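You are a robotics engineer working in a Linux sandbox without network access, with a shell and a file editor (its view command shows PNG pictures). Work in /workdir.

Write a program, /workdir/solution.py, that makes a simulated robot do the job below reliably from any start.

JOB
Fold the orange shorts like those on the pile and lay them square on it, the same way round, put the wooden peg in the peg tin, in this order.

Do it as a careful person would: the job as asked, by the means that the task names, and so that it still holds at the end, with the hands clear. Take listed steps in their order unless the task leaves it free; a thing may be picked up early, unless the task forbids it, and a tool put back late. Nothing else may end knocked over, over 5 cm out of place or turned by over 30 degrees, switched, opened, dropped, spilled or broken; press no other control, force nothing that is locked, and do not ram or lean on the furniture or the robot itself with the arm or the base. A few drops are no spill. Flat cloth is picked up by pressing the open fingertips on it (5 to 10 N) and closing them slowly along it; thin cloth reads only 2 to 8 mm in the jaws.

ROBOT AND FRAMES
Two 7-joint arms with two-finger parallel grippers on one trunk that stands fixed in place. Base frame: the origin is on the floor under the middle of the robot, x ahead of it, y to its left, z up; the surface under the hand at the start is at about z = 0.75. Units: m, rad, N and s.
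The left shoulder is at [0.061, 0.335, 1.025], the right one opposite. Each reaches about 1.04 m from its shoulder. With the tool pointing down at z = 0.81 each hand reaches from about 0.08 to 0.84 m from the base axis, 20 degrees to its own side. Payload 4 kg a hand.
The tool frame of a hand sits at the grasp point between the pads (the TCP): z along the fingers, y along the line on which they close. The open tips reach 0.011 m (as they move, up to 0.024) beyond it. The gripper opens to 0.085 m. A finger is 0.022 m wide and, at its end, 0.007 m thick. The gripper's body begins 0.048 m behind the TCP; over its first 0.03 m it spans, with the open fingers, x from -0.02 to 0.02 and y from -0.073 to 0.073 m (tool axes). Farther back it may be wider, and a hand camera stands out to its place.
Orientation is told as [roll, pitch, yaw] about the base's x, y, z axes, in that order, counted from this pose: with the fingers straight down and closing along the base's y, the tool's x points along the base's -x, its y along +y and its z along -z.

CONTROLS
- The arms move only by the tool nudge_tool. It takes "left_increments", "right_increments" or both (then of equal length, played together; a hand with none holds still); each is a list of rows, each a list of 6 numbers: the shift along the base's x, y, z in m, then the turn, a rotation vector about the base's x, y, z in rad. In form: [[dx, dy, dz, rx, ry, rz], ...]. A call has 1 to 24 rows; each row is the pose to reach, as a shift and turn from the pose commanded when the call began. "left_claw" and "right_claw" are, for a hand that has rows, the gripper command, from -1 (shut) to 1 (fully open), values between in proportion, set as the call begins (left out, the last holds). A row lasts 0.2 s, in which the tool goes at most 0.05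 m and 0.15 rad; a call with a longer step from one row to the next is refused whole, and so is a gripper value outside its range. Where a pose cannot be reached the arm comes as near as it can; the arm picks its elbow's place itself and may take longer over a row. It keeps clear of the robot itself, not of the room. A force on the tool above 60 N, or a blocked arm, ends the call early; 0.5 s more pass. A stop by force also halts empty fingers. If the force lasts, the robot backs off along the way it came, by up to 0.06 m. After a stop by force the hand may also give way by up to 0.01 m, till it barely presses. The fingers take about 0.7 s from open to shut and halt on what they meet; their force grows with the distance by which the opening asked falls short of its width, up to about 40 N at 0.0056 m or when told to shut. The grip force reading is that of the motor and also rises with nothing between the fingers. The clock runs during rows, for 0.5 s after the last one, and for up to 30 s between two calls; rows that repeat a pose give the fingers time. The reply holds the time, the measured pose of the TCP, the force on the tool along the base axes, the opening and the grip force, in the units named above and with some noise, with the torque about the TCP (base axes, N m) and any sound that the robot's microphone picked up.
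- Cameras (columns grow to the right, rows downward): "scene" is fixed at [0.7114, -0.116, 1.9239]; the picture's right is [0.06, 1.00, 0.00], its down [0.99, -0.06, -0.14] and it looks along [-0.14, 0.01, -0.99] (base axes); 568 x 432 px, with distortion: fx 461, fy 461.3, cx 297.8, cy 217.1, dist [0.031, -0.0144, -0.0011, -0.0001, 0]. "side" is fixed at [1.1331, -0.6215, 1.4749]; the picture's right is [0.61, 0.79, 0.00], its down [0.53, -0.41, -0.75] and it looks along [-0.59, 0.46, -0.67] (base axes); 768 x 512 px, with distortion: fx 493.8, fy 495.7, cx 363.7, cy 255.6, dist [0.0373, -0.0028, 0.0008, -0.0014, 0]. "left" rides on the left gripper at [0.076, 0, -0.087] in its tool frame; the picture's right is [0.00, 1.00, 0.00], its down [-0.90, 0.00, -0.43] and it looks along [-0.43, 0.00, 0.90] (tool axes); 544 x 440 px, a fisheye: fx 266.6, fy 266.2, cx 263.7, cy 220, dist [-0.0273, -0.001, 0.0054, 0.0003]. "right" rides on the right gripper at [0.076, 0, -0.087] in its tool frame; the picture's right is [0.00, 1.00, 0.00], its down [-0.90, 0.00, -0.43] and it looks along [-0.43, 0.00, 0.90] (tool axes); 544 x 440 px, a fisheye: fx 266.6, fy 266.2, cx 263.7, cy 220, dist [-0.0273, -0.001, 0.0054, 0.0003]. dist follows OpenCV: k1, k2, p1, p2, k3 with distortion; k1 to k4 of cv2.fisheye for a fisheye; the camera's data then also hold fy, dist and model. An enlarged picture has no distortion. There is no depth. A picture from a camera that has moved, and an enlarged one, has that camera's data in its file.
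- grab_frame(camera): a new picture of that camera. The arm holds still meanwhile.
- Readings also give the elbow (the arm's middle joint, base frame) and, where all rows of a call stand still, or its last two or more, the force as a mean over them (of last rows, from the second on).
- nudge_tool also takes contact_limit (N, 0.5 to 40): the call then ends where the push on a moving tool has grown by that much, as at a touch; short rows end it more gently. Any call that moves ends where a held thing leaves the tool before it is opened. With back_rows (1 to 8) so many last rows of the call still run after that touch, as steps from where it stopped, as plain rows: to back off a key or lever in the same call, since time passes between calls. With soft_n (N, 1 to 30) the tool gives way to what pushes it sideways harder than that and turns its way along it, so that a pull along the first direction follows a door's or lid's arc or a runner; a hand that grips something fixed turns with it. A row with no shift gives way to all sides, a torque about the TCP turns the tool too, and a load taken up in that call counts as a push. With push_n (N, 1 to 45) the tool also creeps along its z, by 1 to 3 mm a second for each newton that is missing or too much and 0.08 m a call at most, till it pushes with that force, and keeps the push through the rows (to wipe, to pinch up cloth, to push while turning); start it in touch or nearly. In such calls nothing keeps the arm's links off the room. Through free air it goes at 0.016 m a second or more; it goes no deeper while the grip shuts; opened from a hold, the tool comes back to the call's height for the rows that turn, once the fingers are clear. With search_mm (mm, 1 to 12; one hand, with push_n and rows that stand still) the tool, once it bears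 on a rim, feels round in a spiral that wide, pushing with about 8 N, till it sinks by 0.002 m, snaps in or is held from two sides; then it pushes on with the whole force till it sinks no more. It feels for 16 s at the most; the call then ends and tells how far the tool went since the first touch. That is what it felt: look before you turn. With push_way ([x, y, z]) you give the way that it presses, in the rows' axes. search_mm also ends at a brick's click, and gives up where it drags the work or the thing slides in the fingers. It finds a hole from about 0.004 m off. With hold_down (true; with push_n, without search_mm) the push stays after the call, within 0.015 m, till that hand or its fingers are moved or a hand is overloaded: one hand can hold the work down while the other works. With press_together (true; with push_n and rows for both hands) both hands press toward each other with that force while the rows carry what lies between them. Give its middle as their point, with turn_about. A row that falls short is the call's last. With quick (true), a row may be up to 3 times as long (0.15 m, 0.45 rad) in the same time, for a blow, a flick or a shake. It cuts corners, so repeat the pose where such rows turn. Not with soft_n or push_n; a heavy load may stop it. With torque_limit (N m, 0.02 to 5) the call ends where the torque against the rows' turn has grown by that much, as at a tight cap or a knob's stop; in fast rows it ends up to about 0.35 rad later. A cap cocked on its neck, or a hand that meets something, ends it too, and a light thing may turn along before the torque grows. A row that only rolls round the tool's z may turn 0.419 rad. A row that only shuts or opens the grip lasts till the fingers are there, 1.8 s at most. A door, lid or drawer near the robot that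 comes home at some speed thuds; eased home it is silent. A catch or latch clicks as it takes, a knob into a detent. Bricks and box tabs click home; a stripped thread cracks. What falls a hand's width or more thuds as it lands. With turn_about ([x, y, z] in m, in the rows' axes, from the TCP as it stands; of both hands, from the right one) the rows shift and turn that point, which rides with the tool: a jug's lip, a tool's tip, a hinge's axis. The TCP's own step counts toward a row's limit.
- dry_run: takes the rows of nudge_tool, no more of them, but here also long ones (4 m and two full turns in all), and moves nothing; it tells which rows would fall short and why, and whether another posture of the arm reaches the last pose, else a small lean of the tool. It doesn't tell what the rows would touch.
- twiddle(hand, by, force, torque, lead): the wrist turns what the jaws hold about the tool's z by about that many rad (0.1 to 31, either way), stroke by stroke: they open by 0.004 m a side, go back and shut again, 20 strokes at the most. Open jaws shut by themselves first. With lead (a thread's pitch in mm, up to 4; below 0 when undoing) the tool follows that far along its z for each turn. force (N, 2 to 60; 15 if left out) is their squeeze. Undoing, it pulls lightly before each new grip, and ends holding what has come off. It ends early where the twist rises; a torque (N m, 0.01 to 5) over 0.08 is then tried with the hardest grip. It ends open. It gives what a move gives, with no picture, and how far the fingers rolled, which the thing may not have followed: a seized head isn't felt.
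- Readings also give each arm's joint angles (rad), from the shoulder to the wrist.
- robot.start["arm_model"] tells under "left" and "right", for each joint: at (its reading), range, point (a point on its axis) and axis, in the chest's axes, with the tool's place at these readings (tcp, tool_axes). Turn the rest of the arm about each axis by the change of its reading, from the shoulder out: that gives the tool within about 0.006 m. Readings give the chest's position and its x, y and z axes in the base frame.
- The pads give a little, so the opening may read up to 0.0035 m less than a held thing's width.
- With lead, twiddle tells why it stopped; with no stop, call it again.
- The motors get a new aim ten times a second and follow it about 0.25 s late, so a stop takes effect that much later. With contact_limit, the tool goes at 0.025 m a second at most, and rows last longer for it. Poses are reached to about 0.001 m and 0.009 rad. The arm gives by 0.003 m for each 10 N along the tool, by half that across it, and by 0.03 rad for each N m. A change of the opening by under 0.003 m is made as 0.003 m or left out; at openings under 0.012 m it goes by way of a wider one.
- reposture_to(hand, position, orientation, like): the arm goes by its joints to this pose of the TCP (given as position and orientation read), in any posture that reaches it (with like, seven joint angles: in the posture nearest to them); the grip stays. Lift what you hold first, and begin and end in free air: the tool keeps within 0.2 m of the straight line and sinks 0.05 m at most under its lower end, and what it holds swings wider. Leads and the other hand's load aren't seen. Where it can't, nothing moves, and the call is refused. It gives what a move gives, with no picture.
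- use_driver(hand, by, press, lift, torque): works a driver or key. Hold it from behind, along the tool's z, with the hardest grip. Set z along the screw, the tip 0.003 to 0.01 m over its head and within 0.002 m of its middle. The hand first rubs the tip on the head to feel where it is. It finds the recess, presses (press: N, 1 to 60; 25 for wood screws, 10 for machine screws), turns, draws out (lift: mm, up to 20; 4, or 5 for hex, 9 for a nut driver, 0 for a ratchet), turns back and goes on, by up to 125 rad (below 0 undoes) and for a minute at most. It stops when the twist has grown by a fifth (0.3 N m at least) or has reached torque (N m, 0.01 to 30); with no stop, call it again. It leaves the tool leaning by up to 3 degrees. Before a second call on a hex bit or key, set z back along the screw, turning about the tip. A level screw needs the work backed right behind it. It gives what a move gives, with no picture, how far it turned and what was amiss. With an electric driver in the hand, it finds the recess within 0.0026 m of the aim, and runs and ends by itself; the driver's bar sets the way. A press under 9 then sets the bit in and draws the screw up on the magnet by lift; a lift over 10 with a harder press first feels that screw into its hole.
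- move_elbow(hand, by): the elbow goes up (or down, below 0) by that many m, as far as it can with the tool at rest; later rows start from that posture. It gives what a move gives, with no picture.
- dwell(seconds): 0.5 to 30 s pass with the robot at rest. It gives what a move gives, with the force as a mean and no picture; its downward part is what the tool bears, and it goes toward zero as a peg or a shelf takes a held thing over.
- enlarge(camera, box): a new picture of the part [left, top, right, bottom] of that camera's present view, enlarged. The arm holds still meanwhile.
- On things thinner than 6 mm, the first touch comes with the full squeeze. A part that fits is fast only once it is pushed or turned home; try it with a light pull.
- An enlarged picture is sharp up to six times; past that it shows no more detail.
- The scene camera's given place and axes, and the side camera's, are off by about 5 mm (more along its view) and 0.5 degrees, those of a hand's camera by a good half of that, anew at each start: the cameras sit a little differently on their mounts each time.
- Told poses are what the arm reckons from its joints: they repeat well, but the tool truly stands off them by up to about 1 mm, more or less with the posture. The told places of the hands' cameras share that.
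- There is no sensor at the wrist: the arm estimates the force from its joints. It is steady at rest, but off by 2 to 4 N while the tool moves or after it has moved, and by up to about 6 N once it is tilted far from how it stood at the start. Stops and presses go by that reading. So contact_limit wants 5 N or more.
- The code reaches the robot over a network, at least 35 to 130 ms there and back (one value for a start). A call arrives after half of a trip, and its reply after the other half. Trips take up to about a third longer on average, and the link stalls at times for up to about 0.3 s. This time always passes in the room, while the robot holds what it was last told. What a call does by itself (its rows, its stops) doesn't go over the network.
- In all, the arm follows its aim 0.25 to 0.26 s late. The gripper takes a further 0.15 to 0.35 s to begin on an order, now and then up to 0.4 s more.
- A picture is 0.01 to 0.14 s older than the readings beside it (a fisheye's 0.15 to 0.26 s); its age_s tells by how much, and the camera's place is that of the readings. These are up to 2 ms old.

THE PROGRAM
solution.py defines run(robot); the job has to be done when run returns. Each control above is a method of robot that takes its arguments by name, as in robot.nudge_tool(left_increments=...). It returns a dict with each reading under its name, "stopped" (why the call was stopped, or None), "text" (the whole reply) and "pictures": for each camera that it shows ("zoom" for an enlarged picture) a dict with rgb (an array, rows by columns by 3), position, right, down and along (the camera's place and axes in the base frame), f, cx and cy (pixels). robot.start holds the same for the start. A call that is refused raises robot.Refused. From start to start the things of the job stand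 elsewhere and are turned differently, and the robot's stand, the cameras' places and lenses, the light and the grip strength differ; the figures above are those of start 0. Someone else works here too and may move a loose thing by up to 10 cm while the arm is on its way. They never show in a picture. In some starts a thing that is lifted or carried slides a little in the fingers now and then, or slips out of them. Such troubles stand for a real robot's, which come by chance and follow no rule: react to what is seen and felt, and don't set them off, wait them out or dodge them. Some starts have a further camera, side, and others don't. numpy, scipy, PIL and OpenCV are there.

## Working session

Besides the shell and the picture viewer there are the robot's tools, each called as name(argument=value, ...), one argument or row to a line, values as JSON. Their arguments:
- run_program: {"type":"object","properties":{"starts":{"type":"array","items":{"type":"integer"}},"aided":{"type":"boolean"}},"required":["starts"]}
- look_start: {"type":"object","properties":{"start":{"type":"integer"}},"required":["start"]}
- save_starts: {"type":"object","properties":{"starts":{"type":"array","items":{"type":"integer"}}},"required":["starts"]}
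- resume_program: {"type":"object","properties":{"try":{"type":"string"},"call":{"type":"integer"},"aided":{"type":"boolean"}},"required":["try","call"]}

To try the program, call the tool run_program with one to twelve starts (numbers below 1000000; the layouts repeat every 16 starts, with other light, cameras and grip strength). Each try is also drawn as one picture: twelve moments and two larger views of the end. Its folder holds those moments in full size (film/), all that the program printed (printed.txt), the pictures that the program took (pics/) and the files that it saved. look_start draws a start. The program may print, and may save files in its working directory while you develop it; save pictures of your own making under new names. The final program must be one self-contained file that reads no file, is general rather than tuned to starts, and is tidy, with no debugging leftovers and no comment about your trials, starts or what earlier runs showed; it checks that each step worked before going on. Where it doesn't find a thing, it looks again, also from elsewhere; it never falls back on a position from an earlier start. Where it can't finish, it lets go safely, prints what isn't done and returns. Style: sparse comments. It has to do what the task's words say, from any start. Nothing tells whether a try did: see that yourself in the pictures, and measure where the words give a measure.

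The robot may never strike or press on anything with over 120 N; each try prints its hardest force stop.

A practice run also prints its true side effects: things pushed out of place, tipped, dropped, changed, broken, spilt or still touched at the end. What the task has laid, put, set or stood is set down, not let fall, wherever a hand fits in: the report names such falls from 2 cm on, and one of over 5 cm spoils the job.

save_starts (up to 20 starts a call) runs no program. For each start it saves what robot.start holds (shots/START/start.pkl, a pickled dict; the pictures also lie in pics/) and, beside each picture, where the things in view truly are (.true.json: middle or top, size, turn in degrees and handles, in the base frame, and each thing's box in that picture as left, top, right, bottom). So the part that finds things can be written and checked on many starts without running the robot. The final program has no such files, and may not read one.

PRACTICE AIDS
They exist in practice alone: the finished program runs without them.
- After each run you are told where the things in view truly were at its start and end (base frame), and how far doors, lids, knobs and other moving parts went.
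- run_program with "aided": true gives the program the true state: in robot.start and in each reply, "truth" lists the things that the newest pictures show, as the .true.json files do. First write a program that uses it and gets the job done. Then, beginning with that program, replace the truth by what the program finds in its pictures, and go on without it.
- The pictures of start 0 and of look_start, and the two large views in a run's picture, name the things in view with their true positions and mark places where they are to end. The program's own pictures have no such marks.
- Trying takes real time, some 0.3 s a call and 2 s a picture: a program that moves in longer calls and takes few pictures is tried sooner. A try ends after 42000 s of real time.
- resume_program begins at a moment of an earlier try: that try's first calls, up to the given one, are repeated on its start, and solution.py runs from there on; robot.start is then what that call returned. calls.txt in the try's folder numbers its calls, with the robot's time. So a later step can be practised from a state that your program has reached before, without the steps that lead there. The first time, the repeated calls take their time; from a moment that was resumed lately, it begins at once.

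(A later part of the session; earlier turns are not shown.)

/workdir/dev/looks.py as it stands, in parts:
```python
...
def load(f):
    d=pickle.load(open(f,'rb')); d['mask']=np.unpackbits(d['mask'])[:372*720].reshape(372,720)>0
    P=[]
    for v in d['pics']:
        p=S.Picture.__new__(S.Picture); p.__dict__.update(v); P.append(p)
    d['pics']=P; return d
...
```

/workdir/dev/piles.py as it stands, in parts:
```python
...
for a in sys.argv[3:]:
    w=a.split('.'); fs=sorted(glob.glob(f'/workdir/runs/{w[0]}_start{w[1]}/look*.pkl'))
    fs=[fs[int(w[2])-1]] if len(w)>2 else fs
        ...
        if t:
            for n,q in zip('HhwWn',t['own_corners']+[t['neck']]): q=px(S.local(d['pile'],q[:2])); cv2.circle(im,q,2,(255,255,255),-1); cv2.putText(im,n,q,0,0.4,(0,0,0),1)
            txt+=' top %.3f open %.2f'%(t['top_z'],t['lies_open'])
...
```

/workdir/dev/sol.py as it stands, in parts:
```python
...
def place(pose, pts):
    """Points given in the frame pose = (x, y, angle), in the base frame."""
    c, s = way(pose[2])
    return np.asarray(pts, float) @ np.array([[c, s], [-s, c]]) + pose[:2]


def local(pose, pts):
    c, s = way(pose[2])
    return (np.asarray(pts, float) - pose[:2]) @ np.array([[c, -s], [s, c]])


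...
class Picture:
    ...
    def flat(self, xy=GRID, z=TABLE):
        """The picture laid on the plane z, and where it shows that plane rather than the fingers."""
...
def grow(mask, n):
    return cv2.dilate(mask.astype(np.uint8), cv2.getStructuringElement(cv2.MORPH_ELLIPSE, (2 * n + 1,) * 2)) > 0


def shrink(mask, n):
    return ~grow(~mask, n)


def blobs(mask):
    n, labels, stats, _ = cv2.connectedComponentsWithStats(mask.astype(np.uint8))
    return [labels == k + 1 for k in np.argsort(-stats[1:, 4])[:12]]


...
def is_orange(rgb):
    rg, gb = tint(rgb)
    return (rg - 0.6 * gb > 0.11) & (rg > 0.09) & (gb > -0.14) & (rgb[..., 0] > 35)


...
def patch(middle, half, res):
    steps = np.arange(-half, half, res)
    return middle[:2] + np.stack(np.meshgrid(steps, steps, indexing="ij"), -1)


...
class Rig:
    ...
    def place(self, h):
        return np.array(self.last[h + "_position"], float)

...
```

View /tmp/p.png

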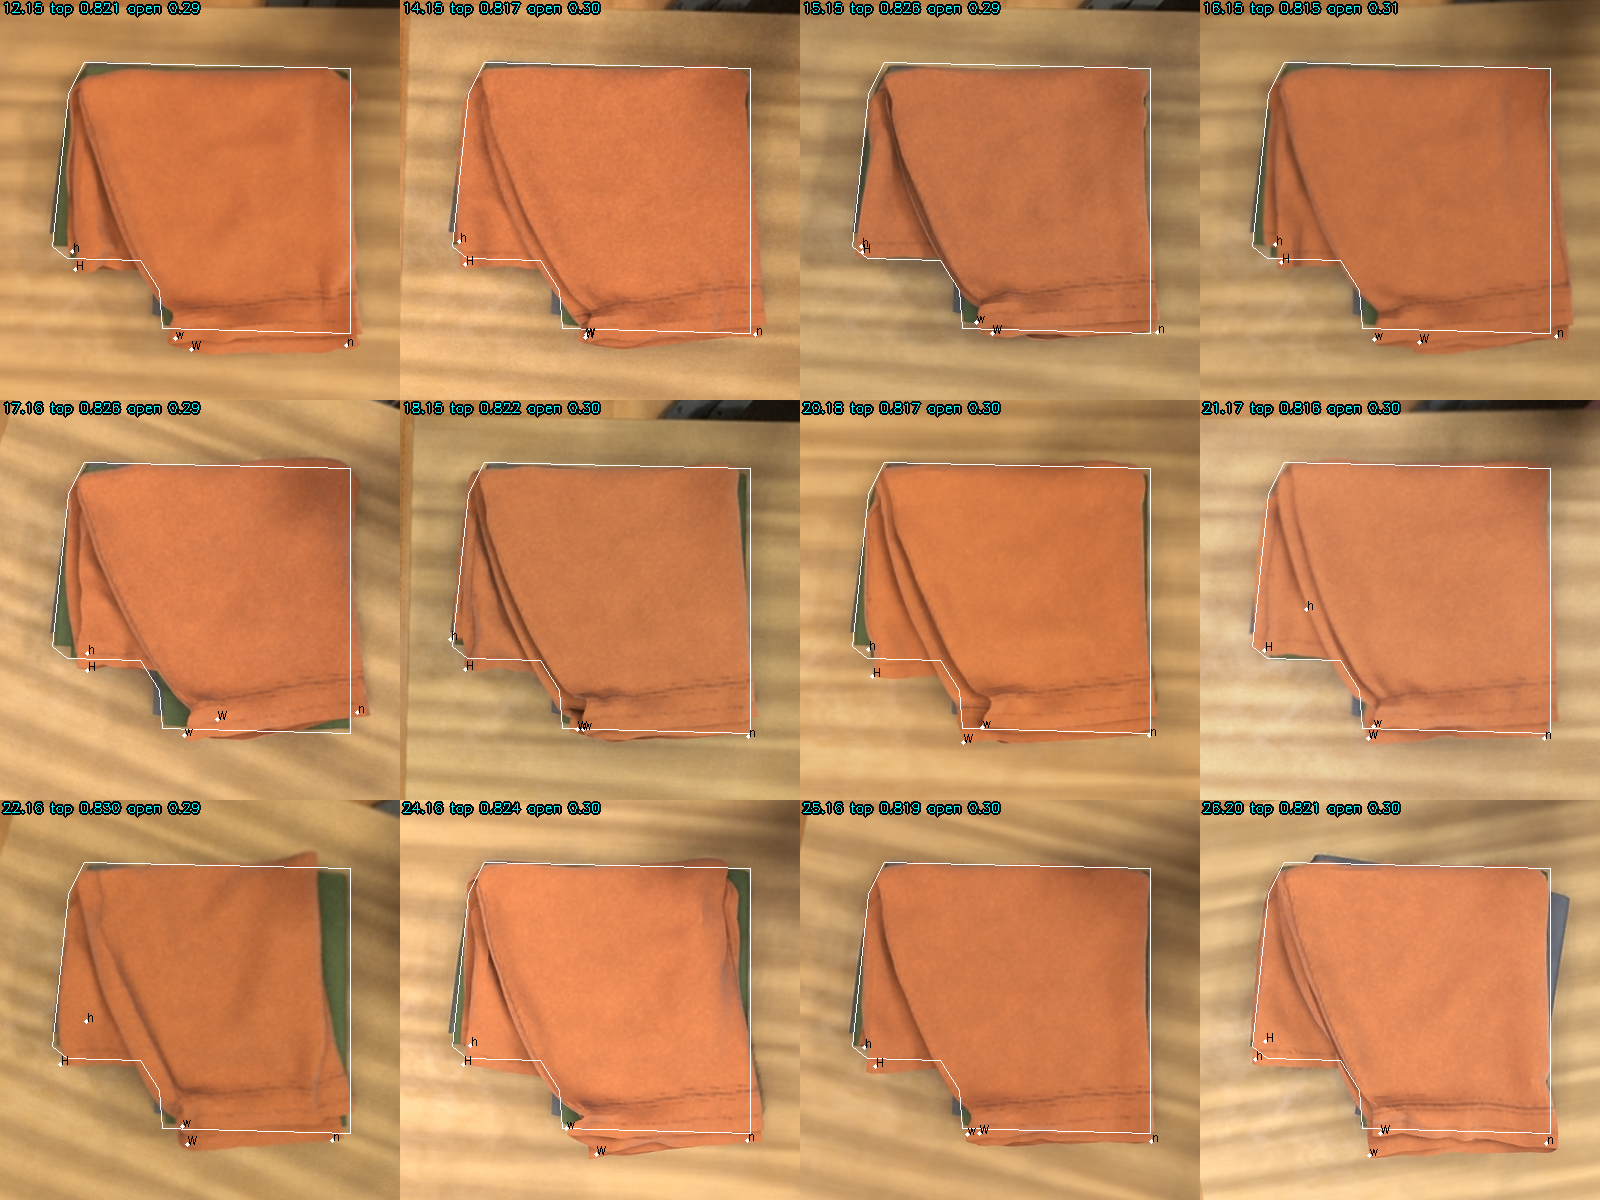

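View /tmp/s.png

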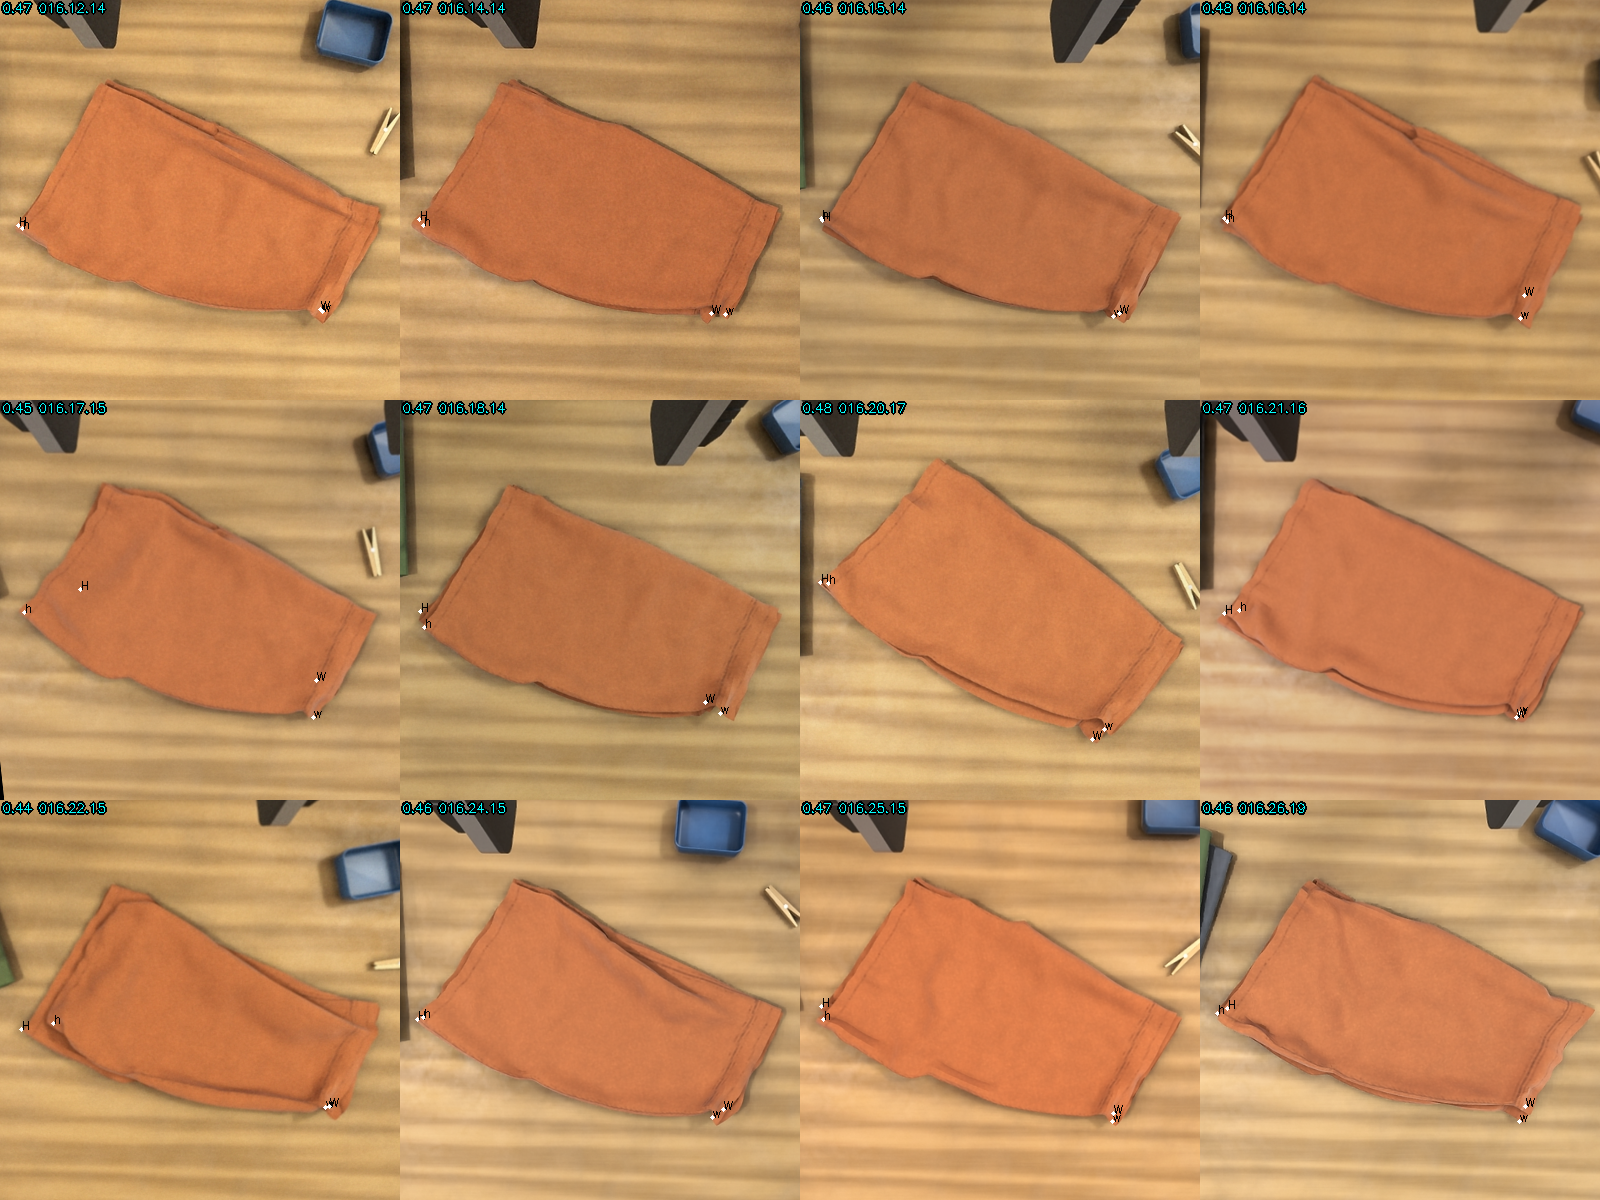

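```bash
cd /workdir && python3 - <<'EOF'
import glob,cv2,numpy as np
rows=[]
for kind in ('40_6','40_11','80_6','80_11'):
    fs=sorted(glob.glob(f'/workdir/runs/016_start*/t_*_hem_{kind}_b_*.png')); ims=[]
    for f in fs[:26]:
        im=cv2.resize(cv2.imread(f),(123,123),interpolation=cv2.INTER_AREA); cv2.putText(im,kind,(2,10),0,0.35,(255,255,0),1); ims.append(im)
    ims+=[ims[0]*0]*(26-len(ims)); rows+=[np.hstack(ims[:13]),np.hstack(ims[13:])]
cv2.imwrite('/tmp/s.png',np.vstack(rows))
EOF
for k in 12 14 24; do grep -B6 -A3 '^TROUBLE' runs/016_start$k/log.txt | cut -c1-230; echo; done; grep '^PILE\|^ACT\|^  at\|^SITE' runs/016_start26/log.txt | cut -c1-120; python3 - <<'EOF'
import json,glob
for f in glob.glob('/workdir/shots/10/pics/*.true.json'):
    for t in json.load(open(f))['things']:
        if t['name']=='folded shorts': print(t)
EOF
```

```text
  n2  20s t348.5 l 0.385 -0.052 0.836 w6.2 F3 q1.6,0.8 r 0.770 0.004 0.834 w3.5 F2 q0.5,1.2
  n20  98s t353.7 l 0.546 0.133 1.119 w5.1 F2 q0.1,0.6 r 0.775 -0.181 1.120 w3.5 F3 q0.2,0.8
  n11  56s t356.6 l 0.838 0.139 1.060 w5.1 F3 q0.1,1.0 r 0.674 -0.210 1.061 w3.5 F3 q0.2,0.9
  n19  103s t361.3 l 0.613 0.248 0.790 w5.1 F2 q-0.0,0.7 r 0.448 -0.106 0.791 w3.5 F4 q1.5,0.9
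  n1  43s t363.5 l 0.613 0.248 0.790 w40.2 F1 q-0.0,0.7 r 0.448 -0.106 0.789 w39.8 F3 q1.5,0.9
  n6  16s t364.5 l 0.565 0.276 0.791 w40.2 F2 q-0.1,0.7 r 0.407 -0.082 0.788 w39.8 F2 q1.6,0.9 right hand out of reach, approached as far as the arm can: row 2 (row 2: the arm would meet the robot's body; short by 0.008 m and 0.0 
TROUBLE a hand fell short
  n1  1s t365.2 l 0.565 0.276 0.791 w40.2 F2 q-0.1,0.7 r 0.407 -0.082 0.789 w39.8 F2 q1.6,0.9
  n5  2s t368.1 l 0.565 0.275 1.000 w40.2 F2 q-1.0,0.5 r 0.407 -0.082 1.000 w39.8 F2 q2.0,0.5
  repose 3s t372.1 l 0.450 0.550 1.120 w40.2 F2 q-0.8,0.4 r 0.407 -0.082 1.000 w39.8 F2 q2.0,0.5

  n2  39s t359.0 l 0.327 0.022 0.842 w6.9 F1 q0.8,0.5 r 0.715 0.037 0.836 w3.6 F2 q0.5,1.2
  n16  79s t363.2 l 0.546 0.187 1.120 w6.3 F2 q-0.1,0.6 r 0.774 -0.127 1.121 w3.6 F4 q0.3,0.8
  n11  56s t366.1 l 0.839 0.140 1.061 w6.0 F3 q0.1,1.0 r 0.674 -0.211 1.058 w3.6 F3 q0.2,0.9
  n19  103s t370.9 l 0.612 0.247 0.789 w6.0 F3 q-0.6,1.0 r 0.447 -0.105 0.791 w3.6 F4 q1.5,0.8
  n1  26s t372.3 l 0.613 0.246 0.790 w39.9 F2 q-0.6,1.0 r 0.448 -0.105 0.791 w39.6 F3 q1.5,0.8
  n6  18s t373.5 l 0.550 0.282 0.815 w39.9 F2 q-0.8,0.9 r 0.394 -0.075 0.799 w39.6 F2 q1.6,0.8 right hand out of reach, approached as far as the arm can: row 3 (row 3: the arm would meet the robot's body; short by 0.02 m and 0.0 r
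TROUBLE a hand fell short
  n1  1s t374.2 l 0.549 0.281 0.814 w39.9 F1 q-0.8,0.9 r 0.395 -0.075 0.799 w39.6 F3 q1.6,0.8
  n5  2s t376.6 l 0.550 0.282 1.000 w39.9 F3 q-1.1,0.6 r 0.395 -0.075 1.000 w39.6 F4 q2.0,0.5
  repose 3s t380.4 l 0.451 0.550 1.120 w39.9 F2 q-0.7,0.3 r 0.395 -0.075 1.000 w39.6 F3 q2.0,0.5

  n2  23s t363.0 l 0.419 0.076 0.843 w7.8 F2 q0.5,0.5 r 0.801 0.004 0.837 w4.1 F1 q0.6,1.2
  n13  75s t367.1 l 0.545 0.196 1.120 w7.8 F3 q-0.0,0.5 r 0.774 -0.117 1.119 w4.1 F1 q0.3,0.8
  n11  60s t370.0 l 0.839 0.215 1.061 w7.8 F4 q0.0,1.0 r 0.674 -0.136 1.060 w4.1 F3 q0.4,0.9
  n18  118s t375.2 l 0.613 0.323 0.788 w7.0 F3 q-0.3,0.8 r 0.448 -0.030 0.791 w4.1 F1 q1.6,0.9
  n1  25s t376.5 l 0.613 0.323 0.788 w40.3 F3 q-0.3,0.8 r 0.448 -0.030 0.791 w40.0 F1 q1.6,0.9
  n6  33s t379.4 l 0.551 0.358 0.813 w40.3 F2 q-0.5,0.6 r 0.388 0.002 0.808 w40.0 F2 q1.6,0.8 right hand out of reach, approached as far as the arm can: row 3 (row 3: the arm would meet the robot's body; short by 0.007 m and 0.0 r
TROUBLE a hand fell short
  n1  1s t380.1 l 0.550 0.358 0.813 w40.3 F2 q-0.5,0.6 r 0.388 0.003 0.808 w40.0 F2 q1.6,0.8
  n5  2s t382.5 l 0.549 0.357 1.001 w40.3 F3 q-1.2,0.7 r 0.388 0.002 1.000 w40.0 F2 q1.8,0.6
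  repose 3s t386.1 l 0.450 0.550 1.121 w40.3 F2 q-0.8,0.3 r 0.388 0.002 1.000 w40.0 F1 q1.8,0.6

PILE [ 0.384 -0.303 -0.286] 0.03
SITE [ 0.355 -0.09   0.087] cost 0.00038
SITE2 [ 0.6    0.215 -2.094] cost 0.00000
ACT strip
  at right [ 0.41 -0.15  0.77  3.35  0.    0.  ]
ACT strip
  at right [ 0.82 -0.1   0.77  3.54  0.28  0.12]
ACT ends
ACT ends
ACT ends
ACT strip
  at left [ 0.54  0.03  0.77  2.8   0.   -0.  ]
ACT ends
ACT ends
ACT waist
ACT test
ACT test
ACT waist
ACT test
ACT test
ACT test
ACT waist
ACT wipe
ACT halve
  at u 0.405 v 0.010 width 0.006 gap 0.195 [ 0.36 -0.09  0.77  3.27  0.89  0.11] [ 0.75 -0.03  0.76  3.27  0.2   0.02]
PILE [ 0.358 -0.338 -0.184] 0.05
ACT pile
  at gap 0.206 [ 0.51 -0.03  0.77  2.58  0.08 -0.05] [ 0.68 -0.14  0.77  2.58 -0.08  0.05]
{'name': 'folded shorts', 'centre': [0.471, -0.492, 0.774], 'size': [0.317, 0.278, 0.016], 'yaw': -106.0, 'tilt': 0, 'foot_top_z': [0.766, 0.782], 'box': [51, 155, 219, 268]}
{'name': 'folded shorts', 'centre': [0.471, -0.492, 0.774], 'size': [0.317, 0.278, 0.016], 'yaw': -106.0, 'tilt': 0, 'foot_top_z': [0.766, 0.782], 'box': [434, 79, 591, 195]}
{'name': 'folded shorts', 'centre': [0.471, -0.492, 0.774], 'size': [0.317, 0.278, 0.016], 'yaw': -106.0, 'tilt': 0, 'foot_top_z': [0.766, 0.782], 'box': [19, 69, 160, 268]}
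{'name': 'folded shorts', 'centre': [0.471, -0.492, 0.774], 'size': [0.317, 0.278, 0.016], 'yaw': -106.0, 'tilt': 0, 'foot_top_z': [0.766, 0.782], 'box': [-28, 126, 50, 261]}
```

View /tmp/s.png

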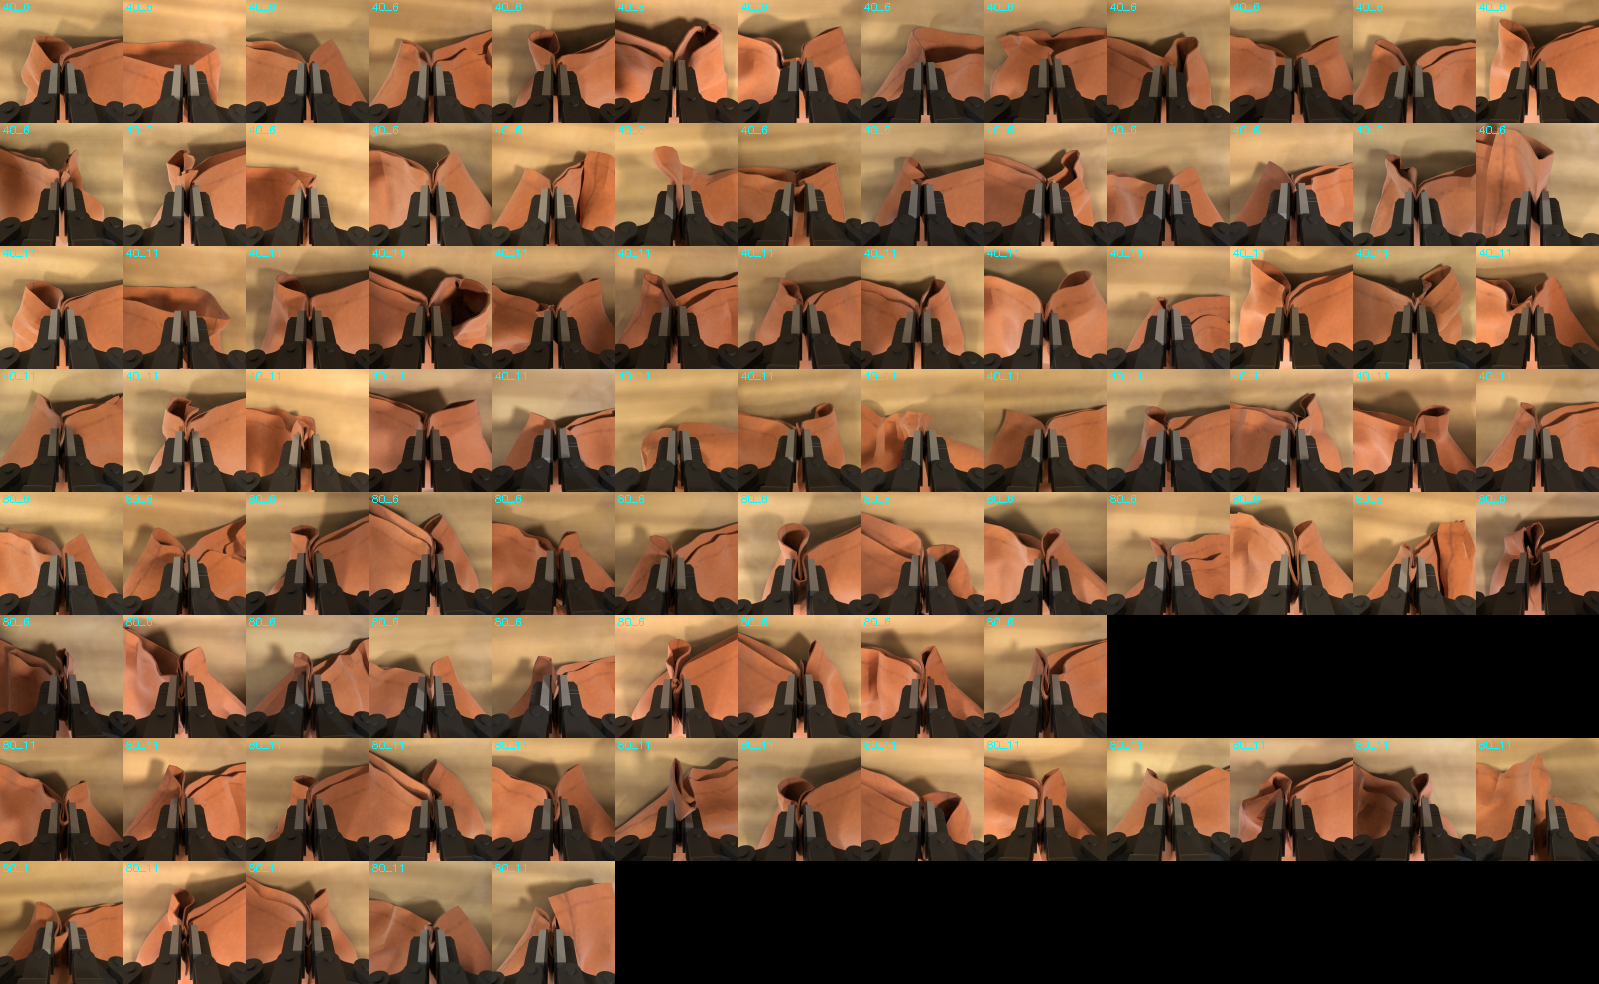

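View /workdir/runs/016_start26/film.png

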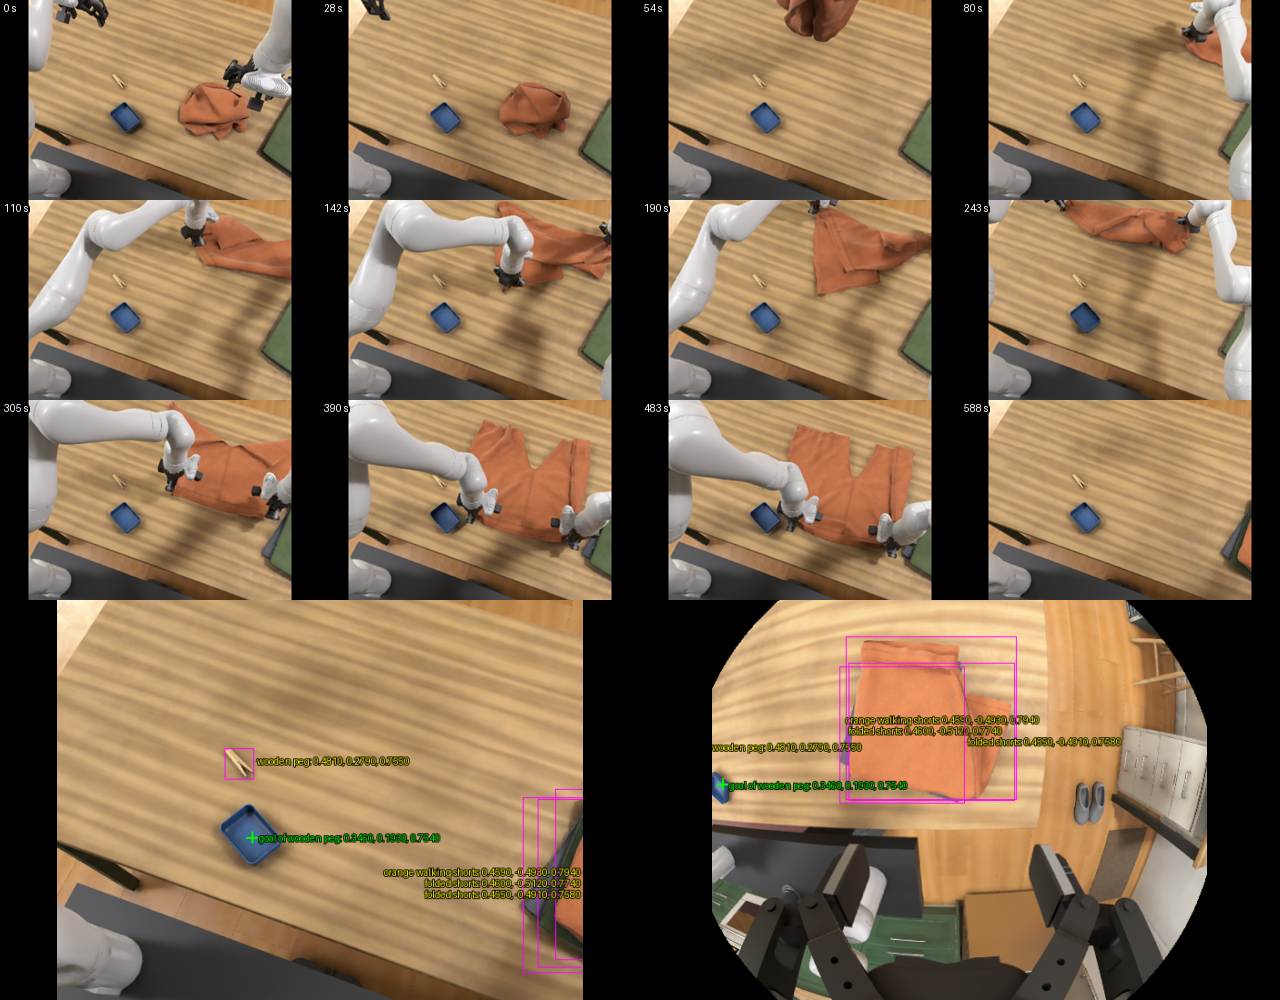

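```bash
cd /workdir && python3 - <<'EOF'
import sys,glob; sys.path.insert(0,'/workdir/dev')
import numpy as np,cv2,looks,sol as S
ims=[]
for k in range(1,13):
    f=sorted(glob.glob('/workdir/runs/016_start26/look*.pkl'))[k-1]; d=looks.load(f)
    xy=S.patch(np.array([0.6,-0.15]),0.4,0.002); v=[p.flat(xy,0.77) for p in d['pics']]
    im=np.where(v[1][1][...,None],v[1][0],v[0][0]); im=np.ascontiguousarray(im[...,::-1])
    cv2.polylines(im,[np.int32((S.place(d['pile'],S.FOLDED)-xy[0,0])[:,::-1]/0.002)],True,(255,255,255),1); cv2.putText(im,str(k),(2,14),0,0.5,(255,255,0),1); ims.append(im)
cv2.imwrite('/tmp/s.png',np.vstack([np.hstack(ims[i:i+4]) for i in range(0,12,4)]))
EOF
awk '/^LOOK 8 /{f=1} /^LOOK 10 /{f=0} f' runs/016_start26/log.txt | cut -c1-170
```

```text
LOOK 8 area 0.134 ([[0.902, 0.199, 0.77], [0.597, -0.374, 0.811], [0.824, -0.403, 0.759], [0.713, -0.127, 0.751]], [0.676, -0.271, 0.752], 0.53, 0.815)
HALF [ 0.703  0.063 -1.933] misfit 0.48 short 0.060 out 0.203 off [0.08  0.166]
PAIR gap 0.565 [0.92 0.2 ] [ 0.6 -0.4] [ 0.904  0.171  0.774  3.081  0.499 -0.03 ] [ 0.633 -0.372  0.772  3.839  0.     0.   ]
ACT ends
  n15  17s t271.2 l 0.903 0.171 0.817 w45.2 F5 q0.2,1.3 r 0.632 -0.372 0.812 w45.2 F1 q-0.2,0.9
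  n1 c 21s t272.8 l 0.903 0.171 0.799 w45.2 F6 q0.2,1.3 r 0.633 -0.372 0.799 w45.5 F2 q-0.2,0.9 stopped in row 1 (right hand): the force on the tool changed by as much as
  n1 p 11s t273.7 l 0.905 0.170 0.796 w45.2 F6 q0.2,1.3 r 0.633 -0.372 0.798 w46.1 F3 q-0.2,0.9
  n2 p 99s t279.5 l 0.922 0.168 0.779 w5.9 F6 q0.2,1.4 r 0.633 -0.371 0.788 w4.3 F6 q-0.2,0.9
HELD 5.9 4.3
  n14  47s t283.0 l 0.679 0.217 1.317 w4.0 F8 q0.1,0.4 r 0.680 -0.396 1.327 w4.3 F2 q-0.2,0.4
  n3 c 31s t285.6 l 0.677 0.252 1.320 w4.0 F6 q0.1,0.4 r 0.680 -0.430 1.327 w4.3 F4 q-0.3,0.4 stopped in row 3 (left hand): the force on the tool changed by as much as wa
SPAN 0.682 from 0.613 True
  n6  19s t287.5 l 0.461 0.210 1.240 w4.0 F3 q0.2,0.3 r 0.460 -0.390 1.240 w4.3 F2 q-0.3,0.2
  n21  62s t292.7 l 0.900 0.207 0.790 w4.0 F4 q0.1,1.3 r 0.900 -0.387 0.790 w4.3 F3 q-0.1,1.3
  n1  26s t294.9 l 0.900 0.207 0.789 w40.0 F4 q0.1,1.3 r 0.900 -0.387 0.791 w40.3 F2 q-0.1,1.3
  n5  18s t296.6 l 0.877 0.210 0.893 w40.0 F5 q0.1,1.1 r 0.877 -0.386 0.895 w40.3 F1 q-0.1,1.1
  n13  4s t299.9 l 0.530 0.104 1.260 w85.1 F4 q0.5,0.4 r 0.530 -0.175 1.260 w84.8 F1 q0.4,0.3
LOOK 9 area 0.181 ([[0.901, 0.217, 0.753], [0.934, -0.411, 0.787], [0.509, -0.295, 0.758], [0.494, 0.066, 0.765]], [0.495, -0.114, 0.751], 0.73, 0.792)
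WAIST [ 0.496 -0.113  0.037] misfit 0.12 (array([0.29 , 0.002, 0.006]), array([0.35 , 0.001, 0.272]))
PAIR gap 0.357 [0.49 0.07] [ 0.51 -0.3 ] [ 0.52   0.066  0.773  1.608  0.    -0.   ] [ 0.538 -0.291  0.773  4.749 -0.     0.   ]
ACT waist
  n20  4s t305.5 l 0.520 0.066 0.812 w40.3 F1 q0.3,0.8 r 0.538 -0.292 0.813 w40.3 F2 q-0.1,0.7
  n1 c 19s t308.0 l 0.521 0.065 0.777 w40.3 F1 q0.3,0.9 r 0.539 -0.292 0.776 w40.3 F3 q-0.0,0.8 stopped in row 1 (right hand): the force on the tool changed by as much as
  n1 p 11s t308.9 l 0.521 0.065 0.777 w40.3 F2 q0.3,0.9 r 0.539 -0.292 0.775 w40.3 F5 q-0.1,0.8
  n2 p 36s t311.3 l 0.522 0.064 0.778 w7.2 F7 q0.3,0.9 r 0.540 -0.292 0.778 w7.2 F6 q-0.1,0.8
HELD 7.2 7.2
SPAN 0.352 from 0.356
  n13  43s t314.6 l 0.678 0.086 1.294 w4.3 F8 q0.2,0.5 r 0.679 -0.267 1.296 w4.3 F1 q0.0,0.5
  n5  23s t316.4 l 0.838 0.130 1.267 w4.3 F9 q0.2,0.7 r 0.867 -0.221 1.266 w4.3 F3 q0.1,0.7
  n23  70s t321.9 l 0.365 0.087 0.795 w4.3 F3 q0.7,0.5 r 0.396 -0.264 0.796 w4.0 F2 q0.2,0.5
  n1  16s t323.3 l 0.365 0.087 0.795 w40.3 F3 q0.7,0.5 r 0.396 -0.264 0.795 w40.3 F1 q0.2,0.5
  n5  2s t325.1 l 0.354 0.087 0.905 w40.3 F4 q0.6,0.3 r 0.386 -0.265 0.904 w40.0 F1 q-0.0,0.2
  n13  3s t328.4 l 0.530 0.104 1.260 w85.1 F3 q0.5,0.4 r 0.530 -0.176 1.259 w85.1 F1 q0.3,0.3
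```

View /tmp/s.png

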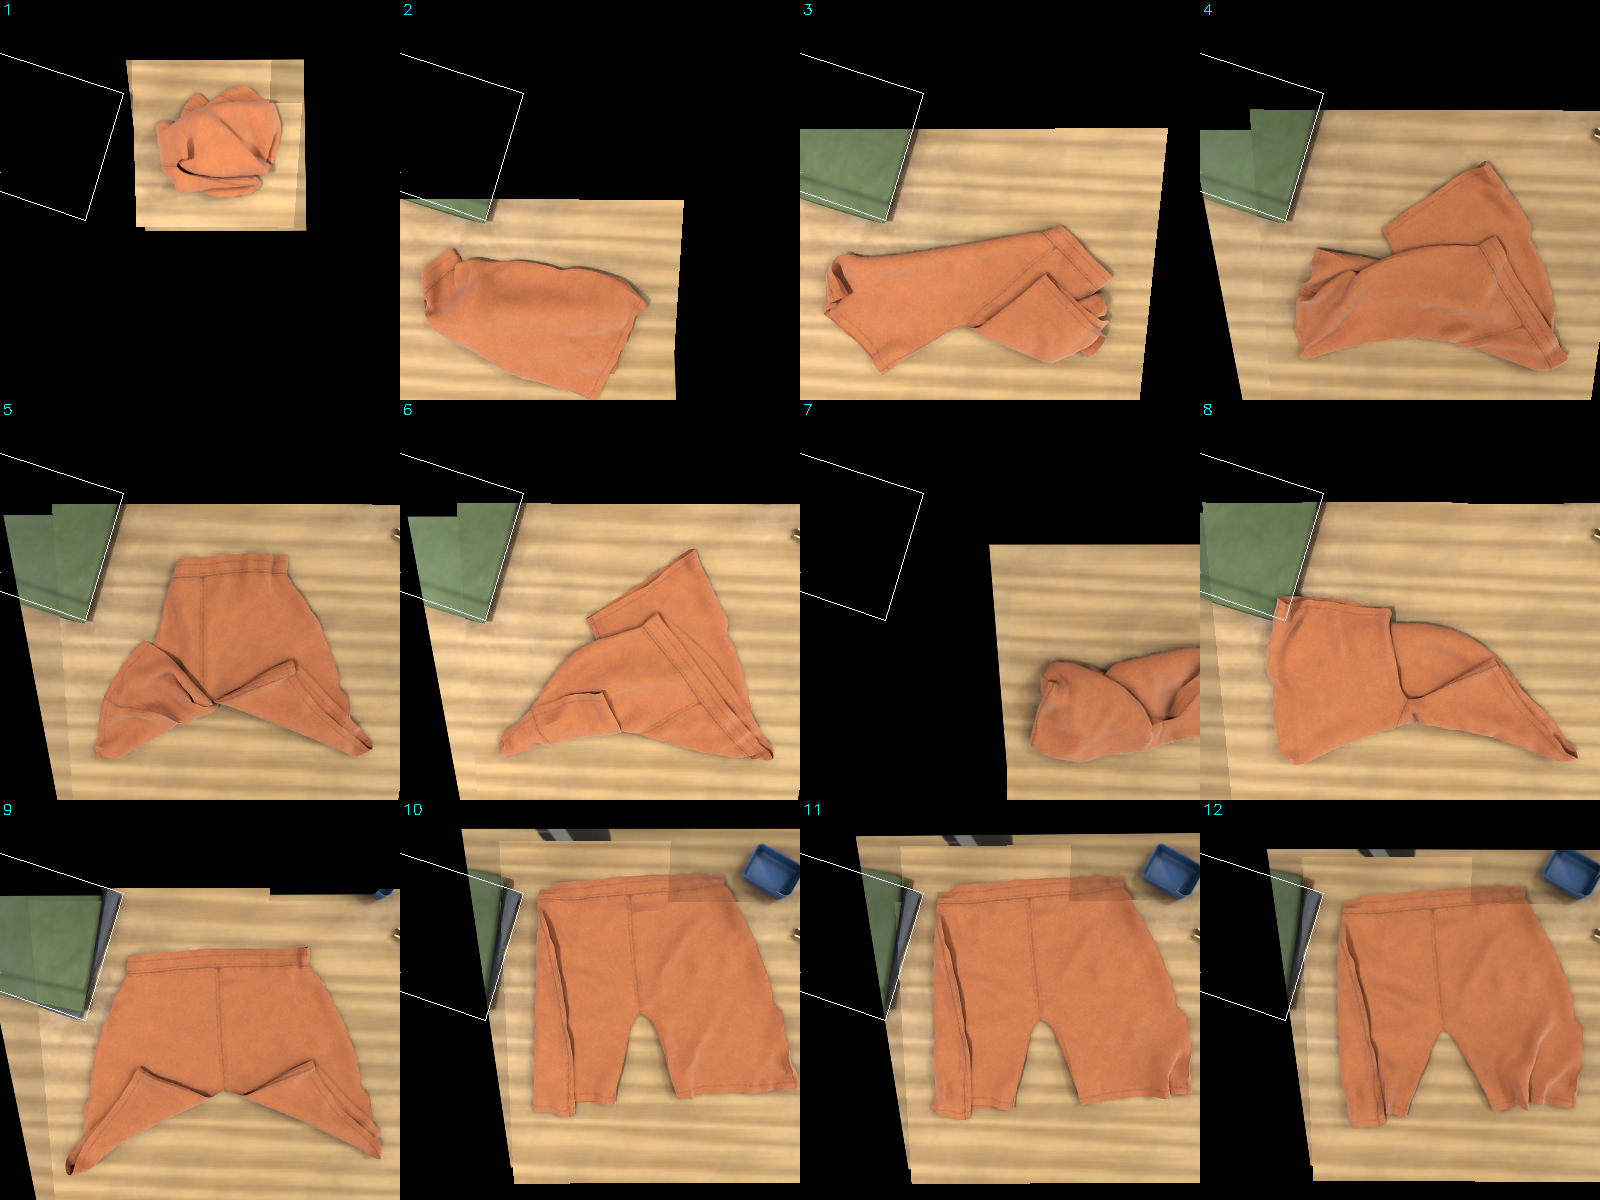

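```bash
cd /workdir && cat > dev/meas.py <<'EOF'
import sys,glob,re; sys.path.insert(0,'/workdir/dev')
import numpy as np,cv2,looks,sol as S
np.set_printoptions(linewidth=200,suppress=True,precision=3)
rows=[]
print('          fold_c fold_o waist_c waist_o umax | crease_f crease_n  hem_v  hem_u | W     L    | neck u v | outer corner v')
for a in sys.argv[1:]:
    w=a.split('.')
    for f in sorted(glob.glob(f'/workdir/runs/{w[0]}_start{w[1]}/look*.pkl')):
        d=looks.load(f)
        if 'site' in d: continue
        uv=S.patch(np.array([0.135,-0.15]),0.22,0.001); xy=S.place(d['pile'],uv)
        z=0.797 if len(d['pics'])==1 else 0.787
        m=np.all([S.is_orange(r)|~v for r,v in (p.flat(xy,z) for p in d['pics'])],0); m=S.blobs(S.grow(S.shrink(m,2),2))[0]; P=uv[m]; u,v=P.T
        def ex(c,sel,f): return f(c[sel]) if sel.any() else np.nan
        r=[ex(u,(v<-0.02)&(v>-0.06),np.min),ex(u,(v<-0.21)&(v>-0.25),np.min),ex(u,(v<-0.01)&(v>-0.04),np.max),ex(u,(v<-0.13)&(v>-0.16),np.max),u.max(),
           ex(v,(u>0.01)&(u<0.05),np.max),ex(v,u>0.21,np.max),v.min(),ex(u,(v<-0.23)&(v>-0.26),np.max),v.max()-v.min(),u.max()-u.min()]
        t=d['truth']
        if t:
            c=S.local(d['pile'],np.array(t['own_corners']+[t['neck']])[:,:2]); r+=[*c[4],c[:2,1].min(),t['top_z']]
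        else: r+=[np.nan]*4
        rows.append(r); print('%s.%s'%(w[1],f[-6:-4]),(1000*np.array(r)).round(0))
rows=np.array(rows); print('mean ',(1000*np.nanmean(rows,0)).round(0)); print('sd   ',(1000*np.nanstd(rows,0)).round(0))
EOF
python3 dev/meas.py $(for k in 12 14 15 16 17 18 20 21 22 24 25 26; do echo 016.$k; done); python3 - <<'EOF'
import sys,glob; sys.path.insert(0,'/workdir/dev')
import numpy as np,looks,sol as S
T={12:(0.483,-0.467,-89),14:(0.431,-0.447,-88),15:(0.436,-0.475,-89),16:(0.483,-0.472,-93),17:(0.492,-0.346,-70),18:(0.422,-0.451,-89),20:(0.535,-0.295,-90),21:(0.428,-0.333,-91),22:(0.535,-0.498,-71),24:(0.526,-0.39,-87),25:(0.507,-0.411,-77),26:(0.46,-0.512,-101)}
for k,t in T.items():
    d=looks.load(sorted(glob.glob(f'/workdir/runs/016_start{k}/look*.pkl'))[-1]); print(k,S.local(d['pile'],t[:2]).round(3),round(np.radians(t[2]+90)-d['pile'][2],3))
EOF
```

```text
          fold_c fold_o waist_c waist_o umax | crease_f crease_n  hem_v  hem_u | W     L    | neck u v | outer corner v
12.15 [   1.    5.  286.  288.  288.    6.    9. -282.  206.  291.  287.  280.   -3. -277.  821.]
14.15 [   0.    2.  273.  282.  283.   -2.   14. -296.  202.  310.  283.  269.    6. -290.  817.]
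15.15 [   0.    3.  269.  273.  274.   -2.    7. -294.  192.  301.  274.  267.    8. -288.  826.]
16.15 [   0.    3.  278.  287.  288.    5.   21. -286.  203.  307.  288.  271.    6. -275.  815.]
17.16 [  -7.   -1.  260.  275.  275.    8.   17. -284.  203.  301.  282.  248.    7. -263.  826.]
18.15 [  -2.    1.  270.  276.  276.  -13.    6. -297.  206.  303.  278.  271.   -1. -299.  822.]
20.18 [  -4.    0.  271.  277.  277.   -7.    5. -285.  212.  290.  281.  271.   -0. -282.  817.]
21.17 [  -4.   -6.  271.  277.  278.   -3.    6. -297.  191.  303.  284.  273.   -6. -286.  816.]
22.16 [ -12.    2.  276.  284.  284.  -33.    1. -291.  200.  292.  296.  276.  -17. -289.  830.]
24.16 [  -6.   -2.  279.  292.  292.  -14.   11. -288.  207.  299.  298.  275.   -2. -286.  824.]
25.16 [   0.   -3.  277.  280.  280.    0.    2. -290.  207.  292.  283.  277.    1. -286.  819.]
26.20 [   0.   -2.  286.  290.  291.   -3.    6. -298.  202.  304.  293.  279.   -4. -294.  821.]
mean  [  -3.    0.  275.  282.  282.   -5.    9. -291.  203.  299.  286.  271.   -0. -285.  821.]
sd    [ 4.  3.  7.  6.  6. 11.  6.  5.  6.  6.  7.  8.  7.  9.  4.]
12 [ 0.13  -0.151] 0.011
14 [ 0.131 -0.151] 0.002
15 [ 0.13  -0.151] -0.011
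16 [ 0.13  -0.149] -0.004
17 [ 0.133 -0.151] 0.015
18 [ 0.132 -0.15 ] -0.007
20 [ 0.134 -0.149] 0.006
21 [ 0.133 -0.151] -0.002
22 [ 0.131 -0.15 ] -0.002
24 [ 0.132 -0.15 ] -0.005
25 [ 0.132 -0.149] -0.002
26 [ 0.132 -0.152] -0.008
```

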